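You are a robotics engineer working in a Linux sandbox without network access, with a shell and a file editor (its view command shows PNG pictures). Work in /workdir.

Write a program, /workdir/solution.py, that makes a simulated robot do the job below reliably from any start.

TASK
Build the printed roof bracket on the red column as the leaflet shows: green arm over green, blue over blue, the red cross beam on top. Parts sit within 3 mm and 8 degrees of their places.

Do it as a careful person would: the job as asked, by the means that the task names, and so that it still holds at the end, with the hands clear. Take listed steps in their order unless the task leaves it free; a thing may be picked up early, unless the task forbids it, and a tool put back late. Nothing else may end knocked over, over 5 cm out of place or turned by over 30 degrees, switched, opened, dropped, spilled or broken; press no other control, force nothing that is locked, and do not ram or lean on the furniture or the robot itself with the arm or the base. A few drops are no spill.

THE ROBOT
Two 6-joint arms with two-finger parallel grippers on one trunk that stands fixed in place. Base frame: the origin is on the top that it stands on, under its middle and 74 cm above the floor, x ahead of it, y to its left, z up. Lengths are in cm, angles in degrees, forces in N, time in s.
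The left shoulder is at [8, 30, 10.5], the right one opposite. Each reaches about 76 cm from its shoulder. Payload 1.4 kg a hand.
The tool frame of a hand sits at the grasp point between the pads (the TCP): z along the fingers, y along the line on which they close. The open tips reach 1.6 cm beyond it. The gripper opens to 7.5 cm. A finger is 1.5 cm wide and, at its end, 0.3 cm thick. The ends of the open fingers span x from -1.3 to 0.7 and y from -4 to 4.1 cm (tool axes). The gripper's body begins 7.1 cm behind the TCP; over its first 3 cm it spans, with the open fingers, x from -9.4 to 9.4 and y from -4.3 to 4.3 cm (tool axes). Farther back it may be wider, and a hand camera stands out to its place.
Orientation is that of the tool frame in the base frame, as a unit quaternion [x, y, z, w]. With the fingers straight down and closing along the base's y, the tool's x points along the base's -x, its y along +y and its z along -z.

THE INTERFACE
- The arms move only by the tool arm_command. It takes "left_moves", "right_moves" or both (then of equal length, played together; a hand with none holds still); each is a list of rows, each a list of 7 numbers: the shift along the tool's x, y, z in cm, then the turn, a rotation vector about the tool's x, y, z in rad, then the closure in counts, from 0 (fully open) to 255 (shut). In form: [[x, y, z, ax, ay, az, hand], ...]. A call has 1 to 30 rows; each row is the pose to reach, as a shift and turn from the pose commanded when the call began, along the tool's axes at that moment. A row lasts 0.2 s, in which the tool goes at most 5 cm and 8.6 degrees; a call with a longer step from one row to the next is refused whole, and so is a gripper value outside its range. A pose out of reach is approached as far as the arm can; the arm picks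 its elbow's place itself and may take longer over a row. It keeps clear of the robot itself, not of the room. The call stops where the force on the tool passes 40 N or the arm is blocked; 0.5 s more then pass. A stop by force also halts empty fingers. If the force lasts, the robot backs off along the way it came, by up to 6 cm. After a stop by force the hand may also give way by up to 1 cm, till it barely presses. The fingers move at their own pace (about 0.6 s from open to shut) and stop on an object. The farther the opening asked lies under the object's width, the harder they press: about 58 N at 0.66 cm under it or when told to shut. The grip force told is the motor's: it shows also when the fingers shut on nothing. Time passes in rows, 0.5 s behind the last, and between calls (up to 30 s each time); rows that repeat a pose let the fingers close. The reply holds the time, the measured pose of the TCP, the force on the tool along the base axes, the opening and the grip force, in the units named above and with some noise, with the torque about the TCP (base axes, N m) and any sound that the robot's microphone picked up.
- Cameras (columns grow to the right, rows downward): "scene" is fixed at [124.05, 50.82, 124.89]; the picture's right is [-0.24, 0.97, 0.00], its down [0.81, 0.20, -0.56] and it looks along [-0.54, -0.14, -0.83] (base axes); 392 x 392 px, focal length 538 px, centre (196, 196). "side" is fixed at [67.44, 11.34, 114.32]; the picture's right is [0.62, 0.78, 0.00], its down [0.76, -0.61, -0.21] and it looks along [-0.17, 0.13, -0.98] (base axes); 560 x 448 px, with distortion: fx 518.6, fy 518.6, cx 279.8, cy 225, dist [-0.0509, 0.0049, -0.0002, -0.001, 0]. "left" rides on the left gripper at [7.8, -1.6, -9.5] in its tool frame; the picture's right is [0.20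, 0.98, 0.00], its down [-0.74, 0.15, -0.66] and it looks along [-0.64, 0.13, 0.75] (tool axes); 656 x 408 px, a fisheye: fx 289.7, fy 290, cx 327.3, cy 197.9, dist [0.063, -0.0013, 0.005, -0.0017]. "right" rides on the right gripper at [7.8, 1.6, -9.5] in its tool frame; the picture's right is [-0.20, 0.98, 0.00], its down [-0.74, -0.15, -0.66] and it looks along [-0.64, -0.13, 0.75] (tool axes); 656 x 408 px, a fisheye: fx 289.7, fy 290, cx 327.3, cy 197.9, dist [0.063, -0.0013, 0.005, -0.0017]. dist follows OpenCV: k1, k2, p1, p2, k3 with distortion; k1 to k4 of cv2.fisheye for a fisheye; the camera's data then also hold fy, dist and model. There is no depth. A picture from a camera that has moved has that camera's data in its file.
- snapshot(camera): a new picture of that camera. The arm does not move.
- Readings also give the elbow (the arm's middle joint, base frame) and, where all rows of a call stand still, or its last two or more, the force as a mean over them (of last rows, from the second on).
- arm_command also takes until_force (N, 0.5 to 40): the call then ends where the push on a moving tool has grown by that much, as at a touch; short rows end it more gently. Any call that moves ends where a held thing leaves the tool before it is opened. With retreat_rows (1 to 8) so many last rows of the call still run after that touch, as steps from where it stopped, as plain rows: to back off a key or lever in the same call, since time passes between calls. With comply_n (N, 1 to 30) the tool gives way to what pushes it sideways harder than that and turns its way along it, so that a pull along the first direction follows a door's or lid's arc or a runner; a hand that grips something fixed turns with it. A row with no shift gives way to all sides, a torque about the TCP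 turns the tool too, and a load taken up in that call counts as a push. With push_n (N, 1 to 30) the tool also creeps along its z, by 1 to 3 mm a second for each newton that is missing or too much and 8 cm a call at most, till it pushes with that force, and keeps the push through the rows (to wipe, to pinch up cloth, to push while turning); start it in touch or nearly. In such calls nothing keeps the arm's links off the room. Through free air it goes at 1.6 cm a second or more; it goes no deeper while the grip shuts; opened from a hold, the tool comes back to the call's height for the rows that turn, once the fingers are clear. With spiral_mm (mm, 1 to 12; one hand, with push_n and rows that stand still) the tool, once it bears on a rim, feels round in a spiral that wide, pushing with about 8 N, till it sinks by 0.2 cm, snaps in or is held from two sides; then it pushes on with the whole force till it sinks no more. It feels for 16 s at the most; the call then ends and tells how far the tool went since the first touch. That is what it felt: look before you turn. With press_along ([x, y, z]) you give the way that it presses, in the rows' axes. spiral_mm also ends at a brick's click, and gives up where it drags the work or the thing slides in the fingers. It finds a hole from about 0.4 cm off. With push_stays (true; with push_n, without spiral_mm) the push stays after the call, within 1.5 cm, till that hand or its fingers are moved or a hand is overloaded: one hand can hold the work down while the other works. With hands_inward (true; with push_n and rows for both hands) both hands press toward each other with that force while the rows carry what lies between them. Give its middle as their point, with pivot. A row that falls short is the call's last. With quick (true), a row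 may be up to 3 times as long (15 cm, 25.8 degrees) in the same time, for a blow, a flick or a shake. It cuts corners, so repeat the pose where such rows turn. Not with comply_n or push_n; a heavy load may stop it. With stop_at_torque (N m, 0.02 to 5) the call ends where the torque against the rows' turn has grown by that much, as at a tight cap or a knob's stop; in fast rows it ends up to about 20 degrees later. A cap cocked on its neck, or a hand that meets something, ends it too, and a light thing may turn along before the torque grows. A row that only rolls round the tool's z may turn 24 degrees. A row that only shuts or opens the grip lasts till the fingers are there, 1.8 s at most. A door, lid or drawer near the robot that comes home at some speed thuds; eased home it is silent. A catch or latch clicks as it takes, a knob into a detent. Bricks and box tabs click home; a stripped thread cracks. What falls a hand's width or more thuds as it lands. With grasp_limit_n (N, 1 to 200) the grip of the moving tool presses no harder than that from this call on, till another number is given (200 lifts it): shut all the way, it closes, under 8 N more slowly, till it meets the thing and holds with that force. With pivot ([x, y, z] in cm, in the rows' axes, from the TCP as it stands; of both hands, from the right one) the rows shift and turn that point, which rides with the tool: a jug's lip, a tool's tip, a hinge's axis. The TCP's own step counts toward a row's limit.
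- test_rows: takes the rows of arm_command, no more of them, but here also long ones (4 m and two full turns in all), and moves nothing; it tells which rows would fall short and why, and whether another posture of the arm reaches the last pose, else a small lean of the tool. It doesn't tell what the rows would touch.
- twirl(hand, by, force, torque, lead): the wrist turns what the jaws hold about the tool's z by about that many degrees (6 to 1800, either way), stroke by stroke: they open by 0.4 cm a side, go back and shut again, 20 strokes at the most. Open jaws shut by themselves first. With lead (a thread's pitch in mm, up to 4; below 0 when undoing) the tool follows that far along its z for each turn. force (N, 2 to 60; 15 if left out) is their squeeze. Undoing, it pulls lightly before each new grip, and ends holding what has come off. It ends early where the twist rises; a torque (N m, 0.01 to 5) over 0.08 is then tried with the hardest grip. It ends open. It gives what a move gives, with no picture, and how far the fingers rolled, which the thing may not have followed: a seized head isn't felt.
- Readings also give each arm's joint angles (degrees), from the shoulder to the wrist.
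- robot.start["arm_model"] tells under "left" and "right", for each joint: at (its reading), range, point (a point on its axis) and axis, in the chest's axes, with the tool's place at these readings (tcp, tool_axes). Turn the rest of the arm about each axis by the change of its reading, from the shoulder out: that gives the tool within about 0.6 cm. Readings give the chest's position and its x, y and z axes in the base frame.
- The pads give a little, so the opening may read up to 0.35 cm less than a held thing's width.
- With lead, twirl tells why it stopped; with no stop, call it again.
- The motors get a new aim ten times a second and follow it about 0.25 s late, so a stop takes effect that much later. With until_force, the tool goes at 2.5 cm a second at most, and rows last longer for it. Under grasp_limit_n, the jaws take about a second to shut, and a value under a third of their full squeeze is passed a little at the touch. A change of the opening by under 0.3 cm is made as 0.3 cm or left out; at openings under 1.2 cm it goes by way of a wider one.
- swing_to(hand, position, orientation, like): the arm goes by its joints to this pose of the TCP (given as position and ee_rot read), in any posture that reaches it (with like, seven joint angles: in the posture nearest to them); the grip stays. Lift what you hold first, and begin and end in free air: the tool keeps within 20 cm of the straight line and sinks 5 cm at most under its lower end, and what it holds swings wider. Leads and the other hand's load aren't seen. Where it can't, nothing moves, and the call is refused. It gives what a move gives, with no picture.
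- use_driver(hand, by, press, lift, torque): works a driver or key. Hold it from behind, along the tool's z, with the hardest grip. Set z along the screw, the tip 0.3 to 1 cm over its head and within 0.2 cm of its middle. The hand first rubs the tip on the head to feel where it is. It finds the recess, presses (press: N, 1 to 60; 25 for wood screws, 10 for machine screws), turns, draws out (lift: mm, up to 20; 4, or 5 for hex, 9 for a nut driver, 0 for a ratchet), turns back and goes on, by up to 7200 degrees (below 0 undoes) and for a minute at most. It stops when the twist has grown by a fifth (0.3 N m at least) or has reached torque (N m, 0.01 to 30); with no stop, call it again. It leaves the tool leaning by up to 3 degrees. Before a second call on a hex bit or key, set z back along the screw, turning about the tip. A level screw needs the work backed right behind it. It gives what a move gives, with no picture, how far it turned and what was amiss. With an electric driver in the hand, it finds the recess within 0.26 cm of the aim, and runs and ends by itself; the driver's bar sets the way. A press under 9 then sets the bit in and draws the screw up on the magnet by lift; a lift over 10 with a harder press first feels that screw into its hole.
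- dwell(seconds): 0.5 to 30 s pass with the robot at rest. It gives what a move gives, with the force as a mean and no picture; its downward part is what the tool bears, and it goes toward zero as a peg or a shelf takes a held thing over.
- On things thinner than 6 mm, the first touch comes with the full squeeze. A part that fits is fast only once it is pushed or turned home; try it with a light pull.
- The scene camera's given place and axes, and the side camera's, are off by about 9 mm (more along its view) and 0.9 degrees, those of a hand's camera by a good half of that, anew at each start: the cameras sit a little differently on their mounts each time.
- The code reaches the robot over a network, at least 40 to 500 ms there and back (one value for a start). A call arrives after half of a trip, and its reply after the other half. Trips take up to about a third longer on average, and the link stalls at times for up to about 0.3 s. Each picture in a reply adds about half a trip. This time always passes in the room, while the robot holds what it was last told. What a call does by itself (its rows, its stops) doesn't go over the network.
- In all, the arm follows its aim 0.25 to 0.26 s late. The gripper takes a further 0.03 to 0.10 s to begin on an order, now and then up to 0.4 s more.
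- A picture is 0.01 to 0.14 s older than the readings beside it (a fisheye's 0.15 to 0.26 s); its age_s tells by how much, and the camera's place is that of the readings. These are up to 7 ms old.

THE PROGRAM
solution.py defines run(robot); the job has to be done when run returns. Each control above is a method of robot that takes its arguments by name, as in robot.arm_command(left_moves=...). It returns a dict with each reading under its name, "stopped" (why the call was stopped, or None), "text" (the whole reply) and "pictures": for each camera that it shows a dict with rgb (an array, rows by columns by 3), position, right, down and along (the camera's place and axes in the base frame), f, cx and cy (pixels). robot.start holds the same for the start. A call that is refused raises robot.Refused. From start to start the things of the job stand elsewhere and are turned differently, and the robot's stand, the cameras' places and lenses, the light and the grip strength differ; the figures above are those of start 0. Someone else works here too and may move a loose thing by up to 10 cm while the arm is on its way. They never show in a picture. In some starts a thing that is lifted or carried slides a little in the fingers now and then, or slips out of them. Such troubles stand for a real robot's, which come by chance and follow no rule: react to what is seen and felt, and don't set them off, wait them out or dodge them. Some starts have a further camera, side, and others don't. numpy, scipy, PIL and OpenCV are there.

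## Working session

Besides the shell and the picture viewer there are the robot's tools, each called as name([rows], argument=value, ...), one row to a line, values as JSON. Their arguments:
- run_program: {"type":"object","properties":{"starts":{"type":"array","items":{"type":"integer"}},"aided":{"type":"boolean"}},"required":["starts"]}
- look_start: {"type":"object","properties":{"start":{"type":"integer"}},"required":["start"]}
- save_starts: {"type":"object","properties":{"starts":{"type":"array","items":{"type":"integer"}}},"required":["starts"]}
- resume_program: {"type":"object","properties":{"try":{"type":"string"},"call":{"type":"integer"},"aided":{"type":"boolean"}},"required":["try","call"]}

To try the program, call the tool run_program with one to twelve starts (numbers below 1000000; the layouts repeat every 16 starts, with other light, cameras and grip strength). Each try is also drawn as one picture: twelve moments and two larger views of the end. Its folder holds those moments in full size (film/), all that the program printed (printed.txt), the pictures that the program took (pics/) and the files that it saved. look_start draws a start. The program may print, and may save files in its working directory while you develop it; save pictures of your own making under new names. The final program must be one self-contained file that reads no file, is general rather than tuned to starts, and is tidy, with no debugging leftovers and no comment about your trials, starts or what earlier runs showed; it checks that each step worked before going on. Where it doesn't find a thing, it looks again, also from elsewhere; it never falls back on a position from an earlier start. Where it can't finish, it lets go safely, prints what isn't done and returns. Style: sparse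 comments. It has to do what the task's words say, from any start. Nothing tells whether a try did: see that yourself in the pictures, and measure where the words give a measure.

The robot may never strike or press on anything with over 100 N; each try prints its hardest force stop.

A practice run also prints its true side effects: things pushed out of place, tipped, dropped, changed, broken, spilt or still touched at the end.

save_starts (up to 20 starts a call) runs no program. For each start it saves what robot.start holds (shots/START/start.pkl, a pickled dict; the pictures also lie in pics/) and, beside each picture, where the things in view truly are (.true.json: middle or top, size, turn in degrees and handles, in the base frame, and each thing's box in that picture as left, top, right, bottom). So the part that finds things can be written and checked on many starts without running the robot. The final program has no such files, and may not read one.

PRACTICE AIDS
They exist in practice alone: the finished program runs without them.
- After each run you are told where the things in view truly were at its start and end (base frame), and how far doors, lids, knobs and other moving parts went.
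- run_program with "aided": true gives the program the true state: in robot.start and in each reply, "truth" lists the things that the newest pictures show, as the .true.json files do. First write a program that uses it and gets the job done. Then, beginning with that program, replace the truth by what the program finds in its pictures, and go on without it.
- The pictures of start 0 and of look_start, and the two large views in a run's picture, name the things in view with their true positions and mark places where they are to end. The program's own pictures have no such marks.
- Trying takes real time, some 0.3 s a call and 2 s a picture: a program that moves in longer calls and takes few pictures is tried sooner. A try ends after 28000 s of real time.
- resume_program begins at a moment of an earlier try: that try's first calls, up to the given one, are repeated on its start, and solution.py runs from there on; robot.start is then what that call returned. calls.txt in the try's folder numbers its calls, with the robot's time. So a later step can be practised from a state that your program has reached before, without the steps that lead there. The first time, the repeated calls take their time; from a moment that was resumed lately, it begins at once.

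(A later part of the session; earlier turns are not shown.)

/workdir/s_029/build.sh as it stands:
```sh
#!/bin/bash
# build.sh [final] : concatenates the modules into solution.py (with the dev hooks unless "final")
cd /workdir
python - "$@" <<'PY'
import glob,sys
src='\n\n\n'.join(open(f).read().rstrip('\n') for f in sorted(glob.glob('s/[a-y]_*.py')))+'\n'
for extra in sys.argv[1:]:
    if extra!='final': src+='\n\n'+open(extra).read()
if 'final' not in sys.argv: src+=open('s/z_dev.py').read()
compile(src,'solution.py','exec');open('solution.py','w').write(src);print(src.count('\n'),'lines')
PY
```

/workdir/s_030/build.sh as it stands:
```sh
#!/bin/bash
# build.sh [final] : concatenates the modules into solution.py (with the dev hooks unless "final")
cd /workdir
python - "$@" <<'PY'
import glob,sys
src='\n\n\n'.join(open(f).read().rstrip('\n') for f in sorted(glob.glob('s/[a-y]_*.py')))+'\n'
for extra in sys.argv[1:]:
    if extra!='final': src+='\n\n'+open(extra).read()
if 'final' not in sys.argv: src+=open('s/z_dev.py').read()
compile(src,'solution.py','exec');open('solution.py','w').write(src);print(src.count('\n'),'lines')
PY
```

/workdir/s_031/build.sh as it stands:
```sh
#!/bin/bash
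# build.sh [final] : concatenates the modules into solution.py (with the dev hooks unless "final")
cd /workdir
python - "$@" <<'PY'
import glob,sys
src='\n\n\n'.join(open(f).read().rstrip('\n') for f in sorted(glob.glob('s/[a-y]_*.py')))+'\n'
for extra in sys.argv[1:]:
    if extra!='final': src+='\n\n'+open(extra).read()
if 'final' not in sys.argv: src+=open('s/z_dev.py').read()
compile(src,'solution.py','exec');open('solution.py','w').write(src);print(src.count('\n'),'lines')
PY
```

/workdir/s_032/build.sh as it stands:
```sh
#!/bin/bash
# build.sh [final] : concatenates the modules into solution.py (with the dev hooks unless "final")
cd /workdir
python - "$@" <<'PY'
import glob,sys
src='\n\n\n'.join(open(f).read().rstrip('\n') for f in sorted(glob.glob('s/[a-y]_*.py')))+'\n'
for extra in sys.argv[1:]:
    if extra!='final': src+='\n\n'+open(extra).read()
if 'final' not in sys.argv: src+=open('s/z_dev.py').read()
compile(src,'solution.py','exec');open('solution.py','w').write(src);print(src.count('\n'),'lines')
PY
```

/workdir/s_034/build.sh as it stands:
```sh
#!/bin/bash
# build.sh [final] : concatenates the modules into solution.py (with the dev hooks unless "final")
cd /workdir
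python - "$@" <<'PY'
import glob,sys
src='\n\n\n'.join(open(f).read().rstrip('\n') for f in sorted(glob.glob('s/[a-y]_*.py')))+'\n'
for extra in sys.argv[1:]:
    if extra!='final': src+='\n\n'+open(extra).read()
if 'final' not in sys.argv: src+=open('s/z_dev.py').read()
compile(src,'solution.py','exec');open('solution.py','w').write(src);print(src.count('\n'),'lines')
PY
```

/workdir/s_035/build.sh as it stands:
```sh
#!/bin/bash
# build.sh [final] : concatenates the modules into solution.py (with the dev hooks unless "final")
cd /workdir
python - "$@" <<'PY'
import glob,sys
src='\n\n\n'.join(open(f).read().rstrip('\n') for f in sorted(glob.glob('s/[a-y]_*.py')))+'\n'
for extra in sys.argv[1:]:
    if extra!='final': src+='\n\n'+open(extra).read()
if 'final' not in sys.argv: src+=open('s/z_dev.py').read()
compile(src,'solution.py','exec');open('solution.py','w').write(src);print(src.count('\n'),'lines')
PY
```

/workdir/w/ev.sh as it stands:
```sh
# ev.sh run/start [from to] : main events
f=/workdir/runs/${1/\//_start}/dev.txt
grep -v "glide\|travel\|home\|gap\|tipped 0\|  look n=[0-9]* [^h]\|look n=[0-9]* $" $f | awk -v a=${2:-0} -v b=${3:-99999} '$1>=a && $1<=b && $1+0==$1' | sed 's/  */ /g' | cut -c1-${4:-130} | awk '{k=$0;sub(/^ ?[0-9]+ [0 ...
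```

run_program(starts=[7017,7018,8000,8001,8002,8003,8004,8005,8007,8009,8010,8013], aided=true)

```text
start 7017: the program ran to its end; ended at 1129 s after 708 calls; force stops 0; side effects: none; picture: runs/035_start7017/film.png
truly, at the start (base frame, cm): column base middle [48.1, 30.7, 4.1], turned 40.0 degrees; cap block middle [15.2, 6.0, 1.5], turned 108.0 degrees; short green arm middle [28.8, 31.0, 1.6], turned -130.0 degrees; short blue arm middle [16.2, 22.0, 1.6], turned -147.0 degrees; bearing block middle [50.5, 5.6, 1.1], turned -130.0 degrees; bearing block middle [26.7, -3.6, 1.1], turned -51.0 degrees; bearing block middle [43.9, -1.5, 1.1], turned -61.0 degrees; bearing block middle [37.4, -3.1, 1.1], turned -180.0 degrees; long green arm middle [25.8, 19.4, 1.6], turned 45.0 degrees; long blue arm middle [32.1, 9.8, 1.6], turned -171.0 degrees; bearing block middle [55.2, 19.6, 1.1], turned 9.0 degrees; bearing block middle [43.0, 15.8, 1.1], turned -132.0 degrees; bearing block middle [69.9, 25.9, 1.1], turned -162.0 degrees; bearing block middle [81.0, 38.5, 1.1], turned -174.0 degrees; cross beam middle [63.4, 50.3, 1.0], turned -28.0 degrees; leaflet middle [28.6, 54.3, 13.3], turned 50.0 degrees
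truly, at the end (base frame, cm): column base middle [48.1, 30.7, 4.1], turned 40.0 degrees; cap block middle [48.1, 30.7, 8.7], turned -50.0 degrees; short green arm middle [48.1, 30.7, 10.6], turned -140.0 degrees; short blue arm middle [48.1, 30.7, 10.6], turned 130.0 degrees; bearing block middle [41.4, 25.1, 16.0], turned -141.0 degrees; bearing block middle [45.1, 34.4, 12.5], turned -50.0 degrees; bearing block middle [53.7, 23.9, 16.0], turned -50.0 degrees; bearing block middle [42.5, 37.5, 16.0], turned 130.0 degrees; long green arm middle [48.2, 30.7, 14.1], turned 40.0 degrees; long blue arm middle [48.2, 30.7, 14.1], turned 130.0 degrees; bearing block middle [51.8, 33.8, 12.5], turned 40.0 degrees; bearing block middle [44.5, 27.6, 12.5], turned -140.0 degrees; bearing block middle [55.0, 36.4, 16.0], turned -141.0 degrees; bearing block middle [51.2, 27.0, 12.5], turned -50.0 degrees; cross beam middle [48.1, 30.7, 17.2], turned -50.0 degrees; leaflet middle [28.6, 54.3, 13.3], turned 50.0 degrees
the bracket stands
calls 708 looks 140 sim 1128 cpu 141 real 1630

start 7018: the program ran to its end; ended at 930 s after 576 calls; force stops 0; side effects: none; picture: runs/035_start7018/film.png
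truly, at the start (base frame, cm): column base middle [47.6, -33.8, 4.1], turned -142.0 degrees; cap block middle [2.0, -15.3, 1.5], turned 150.0 degrees; short green arm middle [29.3, -41.5, 1.6], turned -35.0 degrees; short blue arm middle [24.9, -31.7, 1.6], turned 35.0 degrees; bearing block middle [23.3, -46.5, 1.1], turned -150.0 degrees; bearing block middle [33.7, -37.8, 1.1], turned 4.0 degrees; bearing block middle [52.5, -48.8, 1.1], turned 173.0 degrees; bearing block middle [33.6, -59.6, 1.1], turned 34.0 degrees; long green arm middle [34.4, -13.4, 1.6], turned -36.0 degrees; long blue arm middle [18.1, -14.2, 1.6], turned -73.0 degrees; bearing block middle [15.1, -33.4, 1.1], turned 36.0 degrees; bearing block middle [41.2, -52.4, 1.1], turned 10.0 degrees; bearing block middle [33.0, -51.9, 1.1], turned 168.0 degrees; bearing block middle [43.4, -66.2, 1.1], turned -102.0 degrees; cross beam middle [66.2, -63.1, 1.0], turned 68.0 degrees
truly, at the end (base frame, cm): column base middle [47.6, -33.8, 4.1], turned -142.0 degrees; cap block middle [47.6, -33.8, 8.7], turned 38.0 degrees; short green arm middle [47.6, -33.8, 10.6], turned 38.0 degrees; short blue arm middle [47.6, -33.8, 10.6], turned -52.0 degrees; bearing block middle [51.4, -30.9, 12.5], turned -142.0 degrees; bearing block middle [44.7, -30.0, 12.5], turned -52.0 degrees; bearing block middle [43.9, -36.8, 12.5], turned -142.0 degrees; bearing block middle [50.6, -37.6, 12.5], turned -52.0 degrees; long green arm middle [47.7, -33.8, 14.1], turned 38.0 degrees; long blue arm middle [47.7, -33.8, 14.1], turned 128.0 degrees; bearing block middle [40.8, -39.2, 16.0], turned -142.0 degrees; bearing block middle [42.3, -26.9, 16.0], turned -52.0 degrees; bearing block middle [53.1,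 -40.8, 16.0], turned -52.0 degrees; bearing block middle [54.6, -28.4, 16.0], turned 38.0 degrees; cross beam middle [47.6, -33.8, 17.2], turned 128.0 degrees; leaflet middle [61.3, -14.0, 13.3], turned -50.0 degrees
right hand out of reach, approached as far as the arm can
right hand out of reach, approached as far as the arm can
the block does not show where it was
the bracket stands
calls 576 looks 114 sim 930 cpu 96 real 1371

start 8000: the program ran to its end; ended at 1176 s after 717 calls; force stops 0; side effects: none; picture: runs/035_start8000/film.png
truly, at the start (base frame, cm): column base middle [45.7, 35.3, 4.1], turned 47.0 degrees; cap block middle [27.4, -5.2, 1.5], turned -67.0 degrees; short green arm middle [42.2, 10.0, 1.6], turned 160.0 degrees; short blue arm middle [55.7, 22.5, 1.6], turned 134.0 degrees; bearing block middle [22.0, 7.1, 1.1], turned -74.0 degrees; bearing block middle [34.0, 7.7, 1.1], turned -26.0 degrees; bearing block middle [47.1, 21.4, 1.1], turned -22.0 degrees; bearing block middle [30.7, 33.3, 1.1], turned -31.0 degrees; long green arm middle [19.4, 22.6, 1.6], turned 25.0 degrees; long blue arm middle [32.1, 19.0, 1.6], turned 59.0 degrees; bearing block middle [57.2, 27.9, 1.1], turned -170.0 degrees; bearing block middle [33.8, 44.2, 1.1], turned 157.0 degrees; bearing block middle [74.4, 36.8, 1.1], turned 119.0 degrees; bearing block middle [71.3, 32.4, 1.1], turned 58.0 degrees; cross beam middle [61.1, 51.3, 1.0], turned 85.0 degrees; leaflet middle [27.0, 60.3, 13.3], turned 46.0 degrees
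truly, at the end (base frame, cm): column base middle [45.7, 35.3, 4.1], turned 47.0 degrees; cap block middle [45.7, 35.3, 8.7], turned 137.0 degrees; short green arm middle [45.7, 35.3, 10.6], turned -133.0 degrees; short blue arm middle [45.8, 35.3, 10.6], turned 137.0 degrees; bearing block middle [39.9, 28.9, 16.0], turned 47.0 degrees; bearing block middle [51.8, 41.7, 16.0], turned 47.0 degrees; bearing block middle [42.3, 38.5, 12.5], turned -43.0 degrees; bearing block middle [42.5, 31.8, 12.5], turned 47.0 degrees; long green arm middle [45.8, 35.3, 14.1], turned -133.0 degrees; long blue arm middle [45.8, 35.3, 14.1], turned -43.0 degrees; bearing block middle [49.0, 38.8, 12.5], turned -133.0 degrees; bearing block middle [49.3, 32.0, 12.5], turned 137.0 degrees; bearing block middle [52.2, 29.3, 16.0], turned 137.0 degrees; bearing block middle [39.4, 41.3, 16.0], turned 137.0 degrees; cross beam middle [45.8, 35.2, 17.2], turned 137.0 degrees; leaflet middle [27.0, 60.3, 13.3], turned 46.0 degrees
the long green arm does not show where it was
the bracket stands
calls 717 looks 148 sim 1176 cpu 175 real 1691

start 8001: the program ran to its end; ended at 1081 s after 655 calls; force stops 0; side effects: none; picture: runs/035_start8001/film.png
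truly, at the start (base frame, cm): column base middle [44.8, 28.0, 4.1], turned 48.0 degrees; cap block middle [21.2, -3.0, 1.5], turned 172.0 degrees; short green arm middle [36.7, 10.6, 1.6], turned -144.0 degrees; short blue arm middle [44.3, 5.4, 1.6], turned 24.0 degrees; bearing block middle [31.5, 0.6, 1.1], turned -105.0 degrees; bearing block middle [58.6, 10.9, 1.1], turned 137.0 degrees; bearing block middle [50.8, 2.0, 1.1], turned -176.0 degrees; bearing block middle [37.6, 41.2, 1.1], turned -94.0 degrees; long green arm middle [26.9, 14.7, 1.6], turned -132.0 degrees; long blue arm middle [25.9, 27.7, 1.6], turned 46.0 degrees; bearing block middle [57.5, 19.7, 1.1], turned 138.0 degrees; bearing block middle [63.6, 21.2, 1.1], turned -38.0 degrees; bearing block middle [50.3, 13.2, 1.1], turned 141.0 degrees; bearing block middle [75.0, 29.9, 1.1], turned -57.0 degrees; cross beam middle [61.5, 46.6, 1.0], turned 95.0 degrees; leaflet middle [27.1, 54.7, 13.3], turned 41.0 degrees
truly, at the end (base frame, cm): column base middle [44.8, 28.0, 4.1], turned 48.0 degrees; cap block middle [44.9, 28.0, 8.7], turned -42.0 degrees; short green arm middle [44.9, 27.9, 10.6], turned -132.0 degrees; short blue arm middle [44.9, 27.9, 10.6], turned -42.0 degrees; bearing block middle [41.3, 31.1, 12.5], turned -42.0 degrees; bearing block middle [39.0, 21.3, 16.0], turned -132.0 degrees; bearing block middle [50.8, 34.3, 16.0], turned -132.0 degrees; bearing block middle [48.4, 24.7, 12.4], turned 138.0 degrees; long green arm middle [44.9, 27.8, 14.1], turned 48.0 degrees; long blue arm middle [44.9, 27.9, 14.1], turned -42.0 degrees; bearing block middle [41.7, 24.3, 12.5], turned 48.0 degrees; bearing block middle [38.4, 33.7, 16.0], turned -42.0 degrees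; bearing block middle [51.4, 22.0, 16.0], turned 138.0 degrees; bearing block middle [48.1, 31.5, 12.5], turned -132.0 degrees; cross beam middle [44.9, 27.9, 17.2], turned 48.0 degrees; leaflet middle [27.1, 54.7, 13.3], turned 41.0 degrees
the bracket stands
calls 655 looks 134 sim 1081 cpu 122 real 1541

start 8002: the program ran to its end; ended at 1281 s after 803 calls; force stops 0; side effects: none; picture: runs/035_start8002/film.png
truly, at the start (base frame, cm): column base middle [45.7, 33.9, 4.1], turned 45.0 degrees; cap block middle [17.4, 6.4, 1.5], turned 159.0 degrees; short green arm middle [35.1, 19.3, 1.6], turned 27.0 degrees; short blue arm middle [44.9, 12.8, 1.6], turned 22.0 degrees; bearing block middle [29.0, 6.8, 1.1], turned -37.0 degrees; bearing block middle [52.8, 22.3, 1.1], turned 56.0 degrees; bearing block middle [34.2, 3.3, 1.1], turned -78.0 degrees; bearing block middle [20.7, -2.8, 1.1], turned -121.0 degrees; long green arm middle [25.7, 29.1, 1.6], turned -128.0 degrees; long blue arm middle [29.7, 22.6, 1.6], turned 45.0 degrees; bearing block middle [65.2, 27.3, 1.1], turned -15.0 degrees; bearing block middle [80.3, 44.2, 1.1], turned -65.0 degrees; bearing block middle [73.2, 38.7, 1.1], turned 30.0 degrees; bearing block middle [74.6, 56.1, 1.1], turned 130.0 degrees; cross beam middle [59.9, 52.3, 1.0], turned 93.0 degrees; leaflet middle [28.1, 61.1, 13.3], turned 51.0 degrees
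truly, at the end (base frame, cm): column base middle [45.7, 33.9, 4.1], turned 45.0 degrees; cap block middle [45.7, 33.9, 8.7], turned -45.0 degrees; short green arm middle [45.8, 34.0, 10.6], turned 45.0 degrees; short blue arm middle [45.8, 33.9, 10.6], turned -45.0 degrees; bearing block middle [52.0, 40.2, 16.0], turned -135.0 degrees; bearing block middle [49.1, 30.6, 12.5], turned -45.0 degrees; bearing block middle [42.3, 30.6, 12.5], turned 45.0 degrees; bearing block middle [42.4, 37.4, 12.5], turned 135.0 degrees; long green arm middle [45.8, 34.0, 14.1], turned -135.0 degrees; long blue arm middle [45.7, 34.0, 14.1], turned -45.0 degrees; bearing block middle [39.5, 27.8, 16.0], turned 45.0 degrees; bearing block middle [52.0, 27.8, 16.0], turned -45.0 degrees; bearing block middle [49.1, 37.3, 12.5], turned -135.0 degrees; bearing block middle [39.6, 40.3, 16.0], turned 135.0 degrees; cross beam middle [45.8, 34.0, 17.2], turned -135.0 degrees; leaflet middle [28.1, 61.1, 13.3], turned 51.0 degrees
the cross beam does not show where it was
no room for the fingers at the cross beam
the bracket stands
calls 803 looks 163 sim 1281 cpu 190 real 1885

start 8003: the program ran to its end; ended at 1017 s after 620 calls; force stops 0; side effects: none; picture: runs/035_start8003/film.png
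truly, at the start (base frame, cm): column base middle [32.6, -34.5, 4.1], turned -47.0 degrees; cap block middle [-0.1, -12.4, 1.5], turned 157.0 degrees; short green arm middle [23.7, -0.2, 1.6], turned -146.0 degrees; short blue arm middle [18.1, -19.3, 1.6], turned -47.0 degrees; bearing block middle [24.1, -9.7, 1.1], turned -109.0 degrees; bearing block middle [18.6, -29.7, 1.1], turned -48.0 degrees; bearing block middle [21.1, -40.2, 1.1], turned 172.0 degrees; bearing block middle [24.9, -52.0, 1.1], turned -94.0 degrees; long green arm middle [36.1, -18.8, 1.6], turned -40.0 degrees; long blue arm middle [22.5, -17.3, 1.6], turned -44.0 degrees; bearing block middle [15.5, -35.1, 1.1], turned -132.0 degrees; bearing block middle [56.2, -70.0, 1.1], turned -151.0 degrees; bearing block middle [38.9, -60.8, 1.1], turned 108.0 degrees; bearing block middle [31.7, -55.2, 1.1], turned 79.0 degrees; cross beam middle [52.6, -47.3, 1.0], turned 9.0 degrees; leaflet middle [56.5, -10.9, 13.3], turned -43.0 degrees
truly, at the end (base frame, cm): column base middle [32.6, -34.5, 4.1], turned -47.0 degrees; cap block middle [32.7, -34.5, 8.7], turned -46.0 degrees; short green arm middle [32.7, -34.5, 10.6], turned -137.0 degrees; short blue arm middle [32.7, -34.5, 10.6], turned -47.0 degrees; bearing block middle [38.7, -40.8, 16.0], turned 133.0 degrees; bearing block middle [36.1, -31.2, 12.5], turned -137.0 degrees; bearing block middle [36.0, -38.0, 12.5], turned -47.0 degrees; bearing block middle [39.0, -28.3, 16.0], turned -137.0 degrees; long green arm middle [32.7, -34.4, 14.1], turned 43.0 degrees; long blue arm middle [32.6, -34.4, 14.1], turned -47.0 degrees; bearing block middle [26.2, -40.4, 16.0], turned 43.0 degrees; bearing block middle [26.6, -28.0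, 16.0], turned -47.0 degrees; bearing block middle [29.2, -37.7, 12.5], turned -137.0 degrees; bearing block middle [29.4, -31.0, 12.5], turned 133.0 degrees; cross beam middle [32.7, -34.3, 17.2], turned 43.0 degrees; leaflet middle [56.5, -10.9, 13.3], turned -43.0 degrees
the bracket stands
calls 620 looks 121 sim 1017 cpu 113 real 1471

start 8004: the program ran to its end; ended at 1471 s after 763 calls; force stops 0; side effects: none; picture: runs/035_start8004/film.png
truly, at the start (base frame, cm): column base middle [45.1, 35.8, 4.1], turned 43.0 degrees; cap block middle [25.7, 10.1, 1.5], turned 120.0 degrees; short green arm middle [56.0, 19.0, 1.6], turned -100.0 degrees; short blue arm middle [41.7, 18.6, 1.6], turned 15.0 degrees; bearing block middle [30.3, 3.8, 1.1], turned -95.0 degrees; bearing block middle [27.3, -5.3, 1.1], turned 106.0 degrees; bearing block middle [38.3, 27.2, 1.1], turned -38.0 degrees; bearing block middle [47.1, 10.9, 1.1], turned -141.0 degrees; long green arm middle [26.3, 35.8, 1.6], turned 53.0 degrees; long blue arm middle [25.7, 20.3, 1.6], turned 40.0 degrees; bearing block middle [75.3, 41.8, 1.1], turned -130.0 degrees; bearing block middle [56.1, 29.7, 1.1], turned -28.0 degrees; bearing block middle [68.3, 30.8, 1.1], turned -147.0 degrees; bearing block middle [75.3, 52.5, 1.1], turned 164.0 degrees; cross beam middle [60.7, 53.3, 1.0], turned 94.0 degrees; leaflet middle [27.7, 62.0, 13.3], turned 50.0 degrees
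truly, at the end (base frame, cm): column base middle [45.1, 35.8, 4.1], turned 43.0 degrees; cap block middle [45.1, 35.8, 8.7], turned 134.0 degrees; short green arm middle [45.2, 35.9, 10.6], turned -137.0 degrees; short blue arm middle [45.2, 35.8, 10.6], turned -47.0 degrees; bearing block middle [51.2, 29.5, 16.0], turned -47.0 degrees; bearing block middle [48.5, 32.4, 12.5], turned 133.0 degrees; bearing block middle [41.9, 39.3, 12.5], turned 133.0 degrees; bearing block middle [39.2, 42.3, 16.0], turned 133.0 degrees; long green arm middle [45.2, 35.9, 14.1], turned 43.0 degrees; long blue arm middle [45.2, 35.9, 14.1], turned -47.0 degrees; bearing block middle [41.7, 32.6, 12.5], turned -137.0 degrees; bearing block middle [51.6, 41.9, 16.0], turned 43.0 degrees; bearing block middle [48.6, 39.2, 12.5], turned -137.0 degrees; bearing block middle [38.8, 29.9, 16.0], turned -137.0 degrees; cross beam middle [45.2, 35.9, 17.2], turned 133.0 degrees; leaflet middle [27.7, 62.0, 13.3], turned 50.0 degrees
the fingers did not get round the cross beam
the bracket stands
calls 763 looks 155 sim 1471 cpu 169 real 1978

start 8005: the program ran to its end; ended at 1371 s after 765 calls; force stops 0; side effects: none; picture: runs/035_start8005/film.png
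truly, at the start (base frame, cm): column base middle [45.6, 34.1, 4.1], turned 46.0 degrees; cap block middle [26.8, 6.7, 1.5], turned 153.0 degrees; short green arm middle [21.0, 29.0, 1.6], turned -145.0 degrees; short blue arm middle [19.9, -2.7, 1.6], turned 20.0 degrees; bearing block middle [46.0, 14.6, 1.1], turned 81.0 degrees; bearing block middle [34.7, 38.4, 1.1], turned 43.0 degrees; bearing block middle [41.1, 20.2, 1.1], turned 59.0 degrees; bearing block middle [53.0, 22.3, 1.1], turned -65.0 degrees; long green arm middle [25.5, 26.0, 1.6], turned 48.0 degrees; long blue arm middle [27.4, 21.0, 1.6], turned 43.0 degrees; bearing block middle [43.1, 9.2, 1.1], turned 163.0 degrees; bearing block middle [80.6, 43.2, 1.1], turned 7.0 degrees; bearing block middle [76.0, 36.1, 1.1], turned -161.0 degrees; bearing block middle [72.4, 29.8, 1.1], turned 81.0 degrees; cross beam middle [59.4, 51.6, 1.0], turned 90.0 degrees; leaflet middle [27.5, 56.7, 13.3], turned 45.0 degrees
truly, at the end (base frame, cm): column base middle [45.6, 34.1, 4.1], turned 46.0 degrees; cap block middle [45.6, 34.0, 8.7], turned -44.0 degrees; short green arm middle [45.6, 34.0, 10.6], turned -134.0 degrees; short blue arm middle [45.6, 34.0, 10.6], turned 136.0 degrees; bearing block middle [42.1, 37.3, 12.5], turned -44.0 degrees; bearing block middle [42.3, 30.5, 12.5], turned 46.0 degrees; bearing block middle [48.9, 37.5, 12.5], turned 46.0 degrees; bearing block middle [39.2, 40.1, 16.0], turned 136.0 degrees; long green arm middle [45.5, 34.0, 14.1], turned 46.0 degrees; long blue arm middle [45.5, 34.0, 14.1], turned -44.0 degrees; bearing block middle [51.6, 40.3, 16.0], turned -134.0 degrees; bearing block middle [39.4, 27.6, 16.0], turned -134.0 degrees; bearing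 block middle [51.9, 27.9, 16.0], turned 136.0 degrees; bearing block middle [49.0, 30.7, 12.5], turned -44.0 degrees; cross beam middle [45.6, 34.0, 17.2], turned 136.0 degrees; leaflet middle [27.5, 56.7, 13.3], turned 45.0 degrees
the bracket stands
calls 765 looks 161 sim 1371 cpu 165 real 1910

start 8007: the program ran to its end; ended at 993 s after 635 calls; force stops 0; side effects: none; picture: runs/035_start8007/film.png
truly, at the start (base frame, cm): column base middle [48.7, 39.4, 4.1], turned 46.0 degrees; cap block middle [27.4, -3.7, 1.5], turned 159.0 degrees; short green arm middle [46.1, 5.8, 1.6], turned 31.0 degrees; short blue arm middle [38.9, 10.9, 1.6], turned 76.0 degrees; bearing block middle [54.7, 19.6, 1.1], turned -46.0 degrees; bearing block middle [28.1, 14.8, 1.1], turned 60.0 degrees; bearing block middle [33.4, 38.1, 1.1], turned -135.0 degrees; bearing block middle [32.2, 18.8, 1.1], turned -54.0 degrees; long green arm middle [25.8, 26.5, 1.6], turned 45.0 degrees; long blue arm middle [28.4, 23.4, 1.6], turned 43.0 degrees; bearing block middle [61.4, 21.7, 1.1], turned -55.0 degrees; bearing block middle [49.8, 17.7, 1.1], turned 44.0 degrees; bearing block middle [61.5, 30.9, 1.1], turned -153.0 degrees; bearing block middle [74.9, 36.1, 1.1], turned -6.0 degrees; cross beam middle [65.8, 56.3, 1.0], turned 21.0 degrees; leaflet middle [31.1, 62.5, 13.3], turned 45.0 degrees
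truly, at the end (base frame, cm): column base middle [48.7, 39.4, 4.1], turned 46.0 degrees; cap block middle [48.7, 39.4, 8.7], turned -42.0 degrees; short green arm middle [48.7, 39.5, 10.6], turned 47.0 degrees; short blue arm middle [48.6, 39.5, 10.6], turned 138.0 degrees; bearing block middle [55.2, 33.5, 16.0], turned -43.0 degrees; bearing block middle [52.2, 36.2, 12.5], turned -42.0 degrees; bearing block middle [45.5, 36.0, 12.5], turned -132.0 degrees; bearing block middle [42.3, 45.4, 16.0], turned -43.0 degrees; long green arm middle [48.7, 39.5, 14.1], turned 47.0 degrees; long blue arm middle [48.7, 39.4, 14.1], turned -43.0 degrees; bearing block middle [51.9, 43.0, 12.5], turned -133.0 degrees; bearing block middle [45.1, 42.7, 12.5], turned -43.0 degrees; bearing block middle [54.7, 45.9, 16.0], turned -133.0 degrees; bearing block middle [42.7, 33.0, 16.0], turned 47.0 degrees; cross beam middle [48.7, 39.5, 17.2], turned -43.0 degrees; leaflet middle [31.1, 62.5, 13.3], turned 45.0 degrees
the bracket stands
calls 635 looks 132 sim 993 cpu 126 real 1518

start 8009: the program ran to its end; ended at 1353 s after 770 calls; force stops 0; side effects: none; picture: runs/035_start8009/film.png
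truly, at the start (base frame, cm): column base middle [48.1, 30.7, 4.1], turned 40.0 degrees; cap block middle [15.2, 6.0, 1.5], turned 108.0 degrees; short green arm middle [28.8, 31.0, 1.6], turned -130.0 degrees; short blue arm middle [16.2, 22.0, 1.6], turned -147.0 degrees; bearing block middle [50.5, 5.6, 1.1], turned -130.0 degrees; bearing block middle [26.7, -3.6, 1.1], turned -51.0 degrees; bearing block middle [43.9, -1.5, 1.1], turned -61.0 degrees; bearing block middle [37.4, -3.1, 1.1], turned -180.0 degrees; long green arm middle [25.8, 19.4, 1.6], turned 45.0 degrees; long blue arm middle [32.1, 9.8, 1.6], turned -171.0 degrees; bearing block middle [55.2, 19.6, 1.1], turned 9.0 degrees; bearing block middle [43.0, 15.8, 1.1], turned -132.0 degrees; bearing block middle [69.9, 25.9, 1.1], turned -162.0 degrees; bearing block middle [81.0, 38.5, 1.1], turned -174.0 degrees; cross beam middle [63.4, 50.3, 1.0], turned -28.0 degrees; leaflet middle [28.6, 54.3, 13.3], turned 50.0 degrees
truly, at the end (base frame, cm): column base middle [48.1, 30.7, 4.1], turned 40.0 degrees; cap block middle [48.1, 30.7, 8.7], turned -50.0 degrees; short green arm middle [48.1, 30.7, 10.6], turned -140.0 degrees; short blue arm middle [48.2, 30.7, 10.6], turned 130.0 degrees; bearing block middle [53.7, 23.9, 16.0], turned -51.0 degrees; bearing block middle [51.8, 33.8, 12.5], turned 40.0 degrees; bearing block middle [54.9, 36.3, 16.0], turned -141.0 degrees; bearing block middle [44.5, 27.7, 12.5], turned -140.0 degrees; long green arm middle [48.1, 30.7, 14.1], turned 40.0 degrees; long blue arm middle [48.1, 30.7, 14.1], turned 130.0 degrees; bearing block middle [42.5, 37.5, 16.0], turned -51.0 degrees; bearing block middle [51.2, 27.0, 12.5], turned 130.0 degrees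; bearing block middle [41.4, 25.1, 16.0], turned -140.0 degrees; bearing block middle [45.1, 34.4, 12.5], turned -51.0 degrees; cross beam middle [48.1, 30.7, 17.2], turned 39.0 degrees; leaflet middle [28.6, 54.3, 13.3], turned 50.0 degrees
the block does not go in
stopped in row 23 (left hand): the held thing left the tool; the commanded pose is now the measured one
the cross beam slipped out of the fingers
the cross beam does not go in
the bracket stands
calls 770 looks 157 sim 1353 cpu 175 real 2046

start 8010: the program ran to its end; ended at 1007 s after 556 calls; force stops 0; side effects: none; picture: runs/035_start8010/film.png
truly, at the start (base frame, cm): column base middle [47.6, -33.8, 4.1], turned -142.0 degrees; cap block middle [2.0, -15.3, 1.5], turned 150.0 degrees; short green arm middle [29.3, -41.5, 1.6], turned -35.0 degrees; short blue arm middle [24.9, -31.7, 1.6], turned 35.0 degrees; bearing block middle [23.3, -46.5, 1.1], turned -150.0 degrees; bearing block middle [33.7, -37.8, 1.1], turned 4.0 degrees; bearing block middle [52.5, -48.8, 1.1], turned 173.0 degrees; bearing block middle [33.6, -59.6, 1.1], turned 34.0 degrees; long green arm middle [34.4, -13.4, 1.6], turned -36.0 degrees; long blue arm middle [18.1, -14.2, 1.6], turned -73.0 degrees; bearing block middle [15.1, -33.4, 1.1], turned 36.0 degrees; bearing block middle [41.2, -52.4, 1.1], turned 10.0 degrees; bearing block middle [33.0, -51.9, 1.1], turned 168.0 degrees; bearing block middle [43.4, -66.2, 1.1], turned -102.0 degrees; cross beam middle [66.2, -63.1, 1.0], turned 68.0 degrees
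truly, at the end (base frame, cm): column base middle [47.6, -33.8, 4.1], turned -142.0 degrees; cap block middle [47.6, -33.8, 8.7], turned 38.0 degrees; short green arm middle [47.6, -33.8, 10.6], turned 38.0 degrees; short blue arm middle [47.6, -33.9, 10.6], turned -52.0 degrees; bearing block middle [50.5, -37.7, 12.5], turned 128.0 degrees; bearing block middle [44.6, -30.1, 12.5], turned -52.0 degrees; bearing block middle [42.2, -26.9, 16.0], turned 128.0 degrees; bearing block middle [51.3, -30.9, 12.5], turned 38.0 degrees; long green arm middle [47.5, -33.9, 14.1], turned 38.0 degrees; long blue arm middle [47.6, -33.9, 14.1], turned 128.0 degrees; bearing block middle [54.4, -28.4, 16.0], turned -142.0 degrees; bearing block middle [43.8, -36.8, 12.5], turned 38.0 degrees; bearing block middle [40.6, -39.3, 16.0], turned -142.0 degrees; bearing block middle [53.0, -40.8, 16.0], turned -52.0 degrees; cross beam middle [47.6, -33.8, 17.2], turned 128.0 degrees; leaflet middle [61.3, -14.0, 13.3], turned -50.0 degrees
the block does not show where it was
the bracket stands
calls 556 looks 109 sim 1006 cpu 91 real 1380

start 8013: the program ran to its end; ended at 1333 s after 701 calls; force stops 0; side effects: none; picture: runs/035_start8013/film.png
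truly, at the start (base frame, cm): column base middle [40.9, -43.1, 4.1], turned -49.0 degrees; cap block middle [27.2, -47.9, 1.5], turned 80.0 degrees; short green arm middle [15.5, -11.4, 1.6], turned 20.0 degrees; short blue arm middle [24.7, -33.5, 1.6], turned -46.0 degrees; bearing block middle [17.0, -26.7, 1.1], turned 131.0 degrees; bearing block middle [18.3, -37.5, 1.1], turned -89.0 degrees; bearing block middle [43.7, -11.7, 1.1], turned 27.0 degrees; bearing block middle [44.9, -26.9, 1.1], turned -140.0 degrees; long green arm middle [23.9, -26.9, 1.6], turned -45.0 degrees; long blue arm middle [30.8, -24.0, 1.6], turned -38.0 degrees; bearing block middle [50.4, -66.7, 1.1], turned -15.0 degrees; bearing block middle [56.0, -73.0, 1.1], turned 158.0 degrees; bearing block middle [45.3, -58.0, 1.1], turned 150.0 degrees; bearing block middle [37.6, -60.0, 1.1], turned 14.0 degrees; cross beam middle [62.7, -51.6, 1.0], turned 47.0 degrees
truly, at the end (base frame, cm): column base middle [40.9, -43.1, 4.1], turned -49.0 degrees; cap block middle [40.9, -43.2, 8.7], turned -138.0 degrees; short green arm middle [40.9, -43.2, 10.6], turned 42.0 degrees; short blue arm middle [40.9, -43.2, 10.6], turned -48.0 degrees; bearing block middle [44.5, -40.1, 12.5], turned 42.0 degrees; bearing block middle [37.4, -46.4, 12.5], turned -138.0 degrees; bearing block middle [37.7, -39.6, 12.5], turned -48.0 degrees; bearing block middle [47.4, -37.4, 16.0], turned -138.0 degrees; long green arm middle [40.9, -43.3, 14.1], turned 42.0 degrees; long blue arm middle [40.9, -43.3, 14.1], turned -48.0 degrees; bearing block middle [35.1, -36.8, 16.0], turned -48.0 degrees; bearing block middle [46.8, -49.9, 16.0], turned -48.0 degrees; bearing block middle [34.3,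 -49.2, 16.0], turned 42.0 degrees; bearing block middle [44.1, -46.8, 12.4], turned -48.0 degrees; cross beam middle [40.9, -43.2, 17.2], turned 132.0 degrees; leaflet middle [72.0, -27.0, 13.3], turned -49.0 degrees
the block does not show where it was
the bracket stands
calls 701 looks 149 sim 1333 cpu 212 real 1900
```

```bash
cd /workdir; ls runs/035_start8013; head -c 600 runs/035_start8013/printed.txt; bash w/ev.sh 035/8009 560 780 150 | grep -v "look n" | head -40
```

```text
calls.txt
dev.txt
film
film.png
log.pkl
pics
printed.txt
solution.py
the block does not show where it was
the bracket stands
calls 701 looks 149 sim 1333 cpu 212 real 1900
 567 982.4 PLACED 12 block [0.7 2.5 0.3 0.3 0.1 1.2] goal [0.5 2.7 0.3 -0.0 -0.0 1.1] (1.0, 76)
 567 982.4 PICK block [ 23.14 -12.7 -0.05] grasp [ 0.74 -0. 1.96] lean 38 [-75. 27. 97. 28. 26. 39.]
 581 1005.3 PUT [42.54 37.18 15.04] tilt 0
 602 1034.9 PLACED 10 block [0.0 0.9 0.6 -0.4 -0.1 1.3] goal [-0.8 0.8 0.7 -0.0 0.0 1.1] (0.9534883720930233, 43)
 602 1034.9 PICK block [51.39 13.6 0.01] grasp [-0.7 0. 2.06] lean 30 [-21. 32. 89. 28. 4. 4.]
 616 1058.5 PUT [41.58 24.79 15.06] tilt 0
 636 1085.1 PLACED 11 block [-0.7 2.7 0.4 -0.1 -0.3 1.6] goal [-0.8 2.5 0.4 -0.0 -0.0 1.2] (0.9692307692307692, 65)
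 636 1085.1 PICK cross beam [59.66 44.45 -0.01] grasp [-3.14 0. 1.86] lean 37 [ 19. 40. 79. 26. -16. -25.]
 653 1121.5 PUT [48.23 30.44 16.24] tilt 0
 655 1133.0 STOPPED stopped in row 23 (left hand): the held thing left the tool; the commanded pose is now the measured one None None
 655 1133.0 SETBACK stopped in row 23 (left hand): the held thing left the tool; the commanded pose is now the measured one
 655 1133.0 SEARCH ['cross beam']
 667 1155.7 ADOPT True cross beam [51.28 45.34 1. ] up [ 0. -0. 1.]
 673 1175.6 AUDIT
 673 1175.6 PICK 0.8 cross beam [51.29 45.35 -0.01] grasp [2.26 0. 1.86] lean 38 [17. 33. 91. 19. 13. 13.]
 689 1208.0 PUT [29.03 17.19 0. ] tilt 0
 702 1241.5 PICK cross beam [28.88 17.34 0. ] grasp [0. 3.1 1.96] lean 30 [-31. -21. 148. 23. 3. 3.]
 713 1261.7 PUT [48.26 30.43 16.22] tilt 0
 734 1294.4 WIGGLE cross beam [2.5 0.0 6.0 0.0 0.0 0.0]
 734 1294.4 SETBACK the cross beam does not go in
 735 1296.5 PUT [48.15 30.44 16.22] tilt 0
 754 1323.7 WIGGLE cross beam [-0.0 0.2 -1.1 0.0 0.0 0.0]
 762 1333.0 PLACED 13 cross beam [0.7 -0.6 0.0 0.1 -0.2 0.1] goal [0.5 -0.9 0.2 -0.0 -0.0 0.6] (0.9957805907172996, 237)
 769 1348.8 AUDIT
 770 1353.3 END 0 cap [0.1 -0.0 0.2 -0.0 -0.0 0.5]
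 770 1353.3 END 1 short green arm [0.4 -0.5 0.3 -0.3 -0.0 0.5]
 770 1353.3 END 2 short blue arm [-1.0 -0.3 0.3 -0.1 -0.2 0.2]
 770 1353.3 END 3 block [0.4 -0.1 0.3 -0.6 -0.0 0.6]
 770 1353.3 END 4 block [-0.6 -0.5 0.5 -0.2 -0.1 0.5]
 770 1353.3 END 5 block [-0.5 1.1 0.4 0.6 0.0 0.2]
 770 1353.3 END 6 block [0.6 0.3 0.2 0.2 0.2 0.2]
 770 1353.3 END 7 long green arm [0.4 -0.4 0.3 -0.3 -0.2 0.3]
 770 1353.3 END 8 long blue arm [-0.3 -0.3 0.4 -0.2 -0.1 0.1]
 770 1353.3 END 9 block [0.9 -0.4 0.6 -0.2 -0.1 0.1]
 770 1353.3 END 10 block [-0.2 -0.2 0.5 -0.4 -0.1 -0.1]
 770 1353.3 END 11 block [-0.3 1.4 0.1 0.1 0.2 0.5]
 770 1353.3 END 12 block [0.4 0.0 0.3 0.2 0.1 -0.3]
 770 1353.3 END 13 cross beam [0.1 -1.0 0.4 -0.0 -0.1 -0.1]
```

```bash
cd /workdir; bash s/build.sh final; cp solution.py solution_final_035.py; sed -n 1,330p solution.py
```

```text
2551 lines
"""Builds the printed roof bracket on the column with one arm and its hand camera.

Lengths are in cm, angles in radians, poses are 4 x 4 matrices. The table top is z = 0.
"""
import itertools
from collections import Counter, namedtuple

import cv2
import numpy as np
from scipy.sparse.csgraph import dijkstra
from scipy.spatial import ConvexHull
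from scipy.spatial.transform import Rotation

DEG = np.pi / 180
X, Y, Z = 0, 1, 2
norm = np.linalg.norm


class Setback(Exception):
    """A step didn't work out and has to be planned anew."""


class Lost(Setback):
    """A part doesn't show where it was."""

    def __init__(self, part):
        super().__init__(f'the {part.kind} does not show where it was')
        self.part = part


class Jammed(Setback):
    """A part doesn't sink into its place."""


class Awkward(Setback):
    def __init__(self, part):
        super().__init__(f'the {part.kind} cannot be put there as it is held')


class Stuck(Exception):
    """The job can't be finished."""


# ---------------------------------------------------------------- poses

def shift(x=0., y=0., z=0.):
    T = np.tile(np.eye(4), np.broadcast(x, y, z).shape + (1, 1))
    T[..., 0, 3], T[..., 1, 3], T[..., 2, 3] = x, y, z
    return T


def turn(axis, angle):
    T = np.tile(np.eye(4), np.shape(angle) + (1, 1))
    i, j = (axis + 1) % 3, (axis + 2) % 3
    T[..., i, i] = T[..., j, j] = np.cos(angle)
    T[..., j, i] = np.sin(angle)
    T[..., i, j] = -T[..., j, i]
    return T


def pose(rotation, position):
    T = shift(*position)
    T[..., :3, :3] = rotation
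    return T


def inv(T):
    return np.linalg.inv(T)


def exp(twist):
    return pose(Rotation.from_rotvec(twist[..., 3:]).as_matrix(), twist[..., :3].T)


def log(T):
    return np.concatenate([T[..., :3, 3], Rotation.from_matrix(T[..., :3, :3]).as_rotvec()], -1)


def adjoint(T):
    R = T[:3, :3]
    return np.block([[R, np.cross(T[:3, 3], R.T).T], [np.zeros((3, 3)), R]])


def apply(T, points):
    return points @ np.swapaxes(T[..., :3, :3], -1, -2) + T[..., None, :3, 3]


def unit(v):
    return v / (norm(v, axis=-1, keepdims=True) + 1e-12)


def heading(T):
    return np.arctan2(T[1, 0], T[0, 0])


def distance(A, B):
    return norm(A[..., :3, 3] - B[..., :3, 3], axis=-1)


# ---------------------------------------------------------------- the arm

FOOT = {'left': np.array([6., 30., 10.5]), 'right': np.array([6., -30., 10.5])}
UPPER, FORE, FORE_RISE, WRIST = 26.403, 24.497, 6.002, 7.401
STRAIGHT = np.arctan2(FORE_RISE, FORE)
DOWN = turn(Y, np.pi)
FLANGE = shift(-4.4, 0, -16.63) @ DOWN
LOWEST = np.array([-148, -88, 2, -88, -88, -118]) * DEG
HIGHEST = np.array([148, 118, 175, 88, 88, 118]) * DEG


def links(hand, q):
    upper = shift(*FOOT[hand]) @ turn(Z, q[..., 0]) @ shift(2) @ turn(Y, q[..., 1])
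    fore = upper @ shift(z=UPPER) @ turn(Y, q[..., 2] - np.pi / 2)
    wrist = fore @ shift(FORE, 0, FORE_RISE) @ turn(Y, q[..., 3] - np.pi / 2)
    tool = wrist @ shift(z=-WRIST) @ turn(X, q[..., 4]) @ turn(Z, q[..., 5]) @ FLANGE
    return upper, fore, wrist, tool


def joints_for(hand, T):
    """Joint angles for tool poses, and how far (cm) each lies beyond the stretched arm."""
    T = T @ inv(FLANGE)
    w = T[..., :3, 3] - FOOT[hand]
    swivel = np.arctan2(w[..., 1], w[..., 0])
    M = turn(Z, -swivel) @ T
    pitch = np.arctan2(M[..., 0, 2], M[..., 2, 2])
    r = np.hypot(w[..., 0], w[..., 1]) - 2 + WRIST * np.sin(pitch)
    z = w[..., 2] + WRIST * np.cos(pitch)
    fore = np.hypot(FORE, FORE_RISE)
    bend = np.arccos(np.clip((r * r + z * z - UPPER ** 2 - fore ** 2) / (2 * UPPER * fore), -1, 1))
    shoulder = np.arctan2(r, z) - np.arctan2(fore * np.sin(bend), UPPER + fore * np.cos(bend))
    elbow = bend + STRAIGHT
    q = [swivel, shoulder, elbow, pitch + np.pi - shoulder - elbow,
         -np.arcsin(np.clip(M[..., 1, 2], -1, 1)), np.arctan2(M[..., 1, 0], M[..., 1, 1])]
    return np.stack(q, -1), np.hypot(r, z) - UPPER - fore


def gravity_load(hand, q):
    """The weight's torque on joints 2 to 6, each in parts of its usual size."""
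    upper, fore, wrist, tool = links(hand, q)
    grip = tool @ shift(-4.4, 0, -9)
    roll = wrist @ shift(z=-WRIST)
    masses = [(1.4, upper @ shift(z=UPPER / 2)), (1., fore @ shift(FORE / 2, 0, 3)), (.47, wrist), (.4, roll),
              (.5, grip), (.1, tool @ shift(6, 0, -9))]
    axes = [(upper, Y, 0, 50), (fore, Y, 1, 50), (wrist, Y, 3, 10), (roll, X, 4, 5), (grip, Z, 5, 2)]
    return np.stack([sum(m * np.cross(A[..., :3, k], T[..., :3, 3] - A[..., :3, 3])[..., 2] for m, T in masses[first:])
                     / usual for A, k, first, usual in axes], -1)


def read_pose(reply, hand):
    return pose(Rotation.from_quat(reply[hand + '_ee_rot']).as_matrix(), reply[hand + '_position'])


def read_joints(reply, hand):
    """The joint readings, made finer with the reading of the tool's place."""
    a, side = np.array(reply[hand + '_joint angles'], float), 1 if hand == 'right' else -1
    q = np.array([side * a[0], a[1], a[3], a[4], -side * (a[5] - 90), -side * a[6]]) * DEG
    p = links(hand, q + np.vstack([np.zeros(6), 1e-5 * np.eye(6)]))[3][:, :3, 3]
    J = (p[1:] - p[0]).T / 1e-5
    return q + J.T @ np.linalg.solve(J @ J.T + 200 * np.eye(3), np.array(reply[hand + '_position']) - p[0])


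# ---------------------------------------------------------------- shapes

OTHER, RED, ORANGE, YELLOW, GREEN, BLUE, GREY, DARK, WOOD = range(9)


class Shape:
    """A union of convex pieces, with samples along its edges."""

    def __init__(self, colour, pieces, step=.12):
        self.colour, self.pieces, self.step = colour, pieces, step
        planes, samples = [], []
        for v in pieces:
            hull = ConvexHull(v)
            eq = hull.equations
            planes.append(eq[np.unique(eq.round(4) + 0., axis=0, return_index=True)[1]])
            for f, k in np.ndindex(*hull.neighbors.shape):
                g = hull.neighbors[f, k]
                if g > f and eq[f, :3] @ eq[g, :3] < .9999:
                    a, b = v[np.delete(hull.simplices[f], k)]
                    n = max(1, int(norm(b - a) / step))
                    along = a + (np.arange(n)[:, None] + .5) / n * (b - a)
                    samples.append(np.c_[along, np.tile(np.r_[unit(b - a), eq[f, :3], eq[g, :3]], (n, 1))])
        self.planes = np.vstack(planes)
        self.first = np.cumsum([0] + [len(p) for p in planes])[:-1]
        self.corners = np.vstack(pieces)
        self.bounds = np.array([[v.min(0) for v in pieces], [v.max(0) for v in pieces]])
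        s = np.vstack(samples)
        across = .02 * unit(s[:, 6:9] - s[:, 9:])
        s = s[(self.distance(s[:, :3] + across) > 1e-4) & (self.distance(s[:, :3] - across) > 1e-4)]
        self.points, self.tangents, self.faces1, self.faces2 = np.split(s, 4, axis=1)
        self.low, self.high = self.corners.min(0), self.corners.max(0)
        self.centre = (self.low + self.high) / 2
        self.radius = norm(self.corners - self.centre, axis=1).max()

    def distance(self, points):
        """A lower bound of each point's distance, negative inside."""
        planes = np.maximum.reduceat(points @ self.planes[:, :3].T + self.planes[:, 3], self.first, axis=1)
        boxes = norm(points[:, None] - np.clip(points[:, None], *self.bounds), axis=2)
        return np.where(planes > 0, np.maximum(planes, boxes), planes).min(1)

    def cast(self, origin, rays):
        depth = np.full(len(rays), np.inf)
        w = self.centre - origin
        near = np.flatnonzero(w @ w - (rays @ w) ** 2 < self.radius ** 2)
        if len(near):
            slope = rays[near] @ self.planes[:, :3].T
            slope[np.abs(slope) < 1e-9] = 1e-9
            t = -(self.planes[:, :3] @ origin + self.planes[:, 3]) / slope
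            enter = np.maximum.reduceat(np.where(slope < 0, t, -np.inf), self.first, axis=1)
            leave = np.minimum.reduceat(np.where(slope > 0, t, np.inf), self.first, axis=1)
            depth[near] = np.where((enter < leave) & (enter > 0), enter, np.inf).min(1)
        return depth


def box(xs, ys, zs):
    return np.array(list(itertools.product(xs, ys, zs)), float)


def tiers(*levels, x=0.):
    return np.vstack([box((x - half, x + half), (-half, half), [z]) for half, z in levels])


def discs(*levels, sides=32):
    angles = np.arange(sides) * 2 * np.pi / sides
    return np.vstack([np.c_[r * np.cos(angles), r * np.sin(angles), np.full(sides, z)] for r, z in levels])


def bar(profile, half):
    return np.array([[x, y, z] for x, z in profile for y in (-half, half)], float)


def around(piece, quarters):
    return [apply(turn(Z, k * np.pi / 2), piece) for k in quarters]


PEG_INSET = 1.4


def arm_shape(colour, half):
    end = [(half - 1.85, 0), (half - .48, .52), (half, 1.29), (half, 2.41)]
    if colour == GREEN:
        notch, middle = [(.95, 0), (.95, 2.26), (1.1, 2.41)], (0, 1.2)
    else:
        notch, middle = [(1.1, 0), (.95, .15), (.95, 2.41)], (1.2, 2.41)
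    peg = tiers((.4, 2.41), (.4, 3.), (.3, 3.1), x=half - PEG_INSET)
    return Shape(colour, around(bar(notch + end, .9), (0, 2)) + around(peg, (0, 2))
                 + [box((-.95, .95), (-.9, .9), middle)])


PLATE = np.vstack([tiers((6.6, 0), (6.8, 2.2))] + around(box((-7, 7), (-6.8, 6.8), (.35, 2.)), (0, 1)))
CAP_EAR = np.vstack([box((.94, 2.8), (.94, 2.8), (1.8, 2.8)), box((1.1, 2.8), (1.1, 2.8), [3.])])
BLOCK_WALL = bar([(.94, 1.21), (1.5, 1.21), (1.5, 2.1), (1.1, 2.1), (.94, 1.94)], 1.5)
SHAPES = {
    'base': [Shape(GREY, [PLATE, discs((3., 2.2), (2.45, 3.), sides=16)]),
             Shape(RED, [discs((2.19, 3.), (2.19, 7.2)), tiers((.8, 7.2), (.8, 8.13), (.68, 8.25))])],
    'cap': [Shape(ORANGE, [tiers((2.1, 0), (2.8, 1.22), (2.8, 1.8))] + around(CAP_EAR, range(4)))],
    'block': [Shape(YELLOW, [tiers((1., 0), (1.5, .82), (1.5, 1.21))] + around(BLOCK_WALL, (1, 3)))],
    'short green arm': [arm_shape(GREEN, 6.2)],
    'short blue arm': [arm_shape(BLUE, 6.2)],
    'long green arm': [arm_shape(GREEN, 10.2)],
    'long blue arm': [arm_shape(BLUE, 10.2)],
    'cross beam': [Shape(RED, around(box((-10.8, 10.8), (-.87, .87), (.03, 1.97)), (0, 1)))],
}
COUNT = {kind: 8 if kind == 'block' else 1 for kind in SHAPES}
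FOLDS = {kind: 4 if kind in ('base', 'cap', 'cross beam') else 2 for kind in SHAPES}

# The leaflet's steps: what goes where on the base, how deep it sinks in, and which earlier places bear or centre it.
Place = namedtuple('Place', 'kind pose depth supports guides', defaults=[()])
QUARTER = [turn(Z, k * np.pi / 2) for k in range(4)]
PLACES = ([Place('cap', shift(z=7.2), 1.05, ()),
           Place('short green arm', shift(z=9.), 1.2, (0,)),
           Place('short blue arm', QUARTER[1] @ shift(z=9.), 2.4, (0, 1))]
          + [Place('block', QUARTER[k] @ shift(4.8, 0, 11.4), .7, (1 + k % 2,)) for k in range(4)]
          + [Place('long green arm', shift(z=12.6), .9, (3, 5), (4, 6)),
             Place('long blue arm', QUARTER[1] @ shift(z=12.6), 2.4, (4, 6, 7))]
          + [Place('block', QUARTER[k] @ shift(8.8, 0, 15.), .7, (7 + k % 2,)) for k in range(4)]
          + [Place('cross beam', shift(z=16.2), .9, (9, 10, 11, 12))])

# The leaflet leans back from its lower edge, which runs along its x.
LEAFLET_LEAN = turn(X, -27 * DEG)
LEAFLET = Shape(GREY, [apply(LEAFLET_LEAN, box((-21, 21), (0, .3), (0, 30.2))), box((-21, 21), (0, 19.3), (0, .5)),
                       np.vstack([box((-16, 16), (0, 19.3), [0]), box((-16, 16), [13.5], [26.5])])], step=2)

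# A finger by its sections in the tool frame: z, front x, back x, inner y, outer y in front, outer y behind.
FINGER_SECTIONS = np.array([[1.6, .54, -.5, -.08, .19, .19], [1.45, .52, -.76, -.07, .28, .28],
                            [0, .43, -2.31, .01, .55, .5], [-2, .52, -4.05, .12, 1.08, .9],
                            [-4.3, .5, -6.13, .25, 2.1, 1.6]])


def finger_shape(side):
    rings = [np.array([[front, side * inner, z], [back, side * inner, z], [front, side * a, z], [back, side * b, z]])
             for z, front, back, inner, a, b in FINGER_SECTIONS]
    return Shape(DARK, [np.vstack(pair) for pair in zip(rings, rings[1:])])


FINGERS = {side: finger_shape(side) for side in (-1, 1)}
KNUCKLES = {side: Shape(OTHER, [box((-9.8, 1.2), (0, 5 * side), (-8, -3.7))], step=2) for side in (-1, 1)}
PALM = Shape(OTHER, [box((-9.8, 1.2), (-6.8, 6.8), (-8, -6.6))], step=2)


def tilts(kind, angles):
    """Poses of a part on the table, tilted by each of the angles (in degrees) in each way that differs."""
    shape = SHAPES[kind][0]
    poses = [turn(axis, angle * DEG) @ shift(*-shape.centre) for angle in angles for axis in (X, Y)
             if (axis == X or (kind == 'block' and angle % 180)) and (kind != 'cross beam' or angle < 20)]
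    return [shift(z=-apply(T, shape.corners)[:, 2].min()) @ T for T in poses]


def levelled(T):
    return shift(*T[:2, 3]) @ turn(Z, heading(T))


# ---------------------------------------------------------------- pictures

WOOD_COLOUR = np.array([185, 140, 92], np.float32)
TINTS = np.array([[0, 0, 0], [.68, .17, .15], [.62, .26, .12], [.5, .41, .09], [.2, .56, .24], [.16, .28, .56],
                  [.36, .33, .31], [.36, .33, .31]], np.float32)
TINT_RANGE = np.array([0, .27, .2, .12, .27, .27, .09, 1])
CELL = .25
Body = namedtuple('Body', 'shape T part')
Edges = namedtuple('Edges', 'body rays normals depths')


def hsv(image):
    return cv2.split(cv2.cvtColor(image.astype(np.float32) / 255, cv2.COLOR_RGB2HSV))


def white_balance(picture):
    h, s, v = hsv(picture['rgb'])
```

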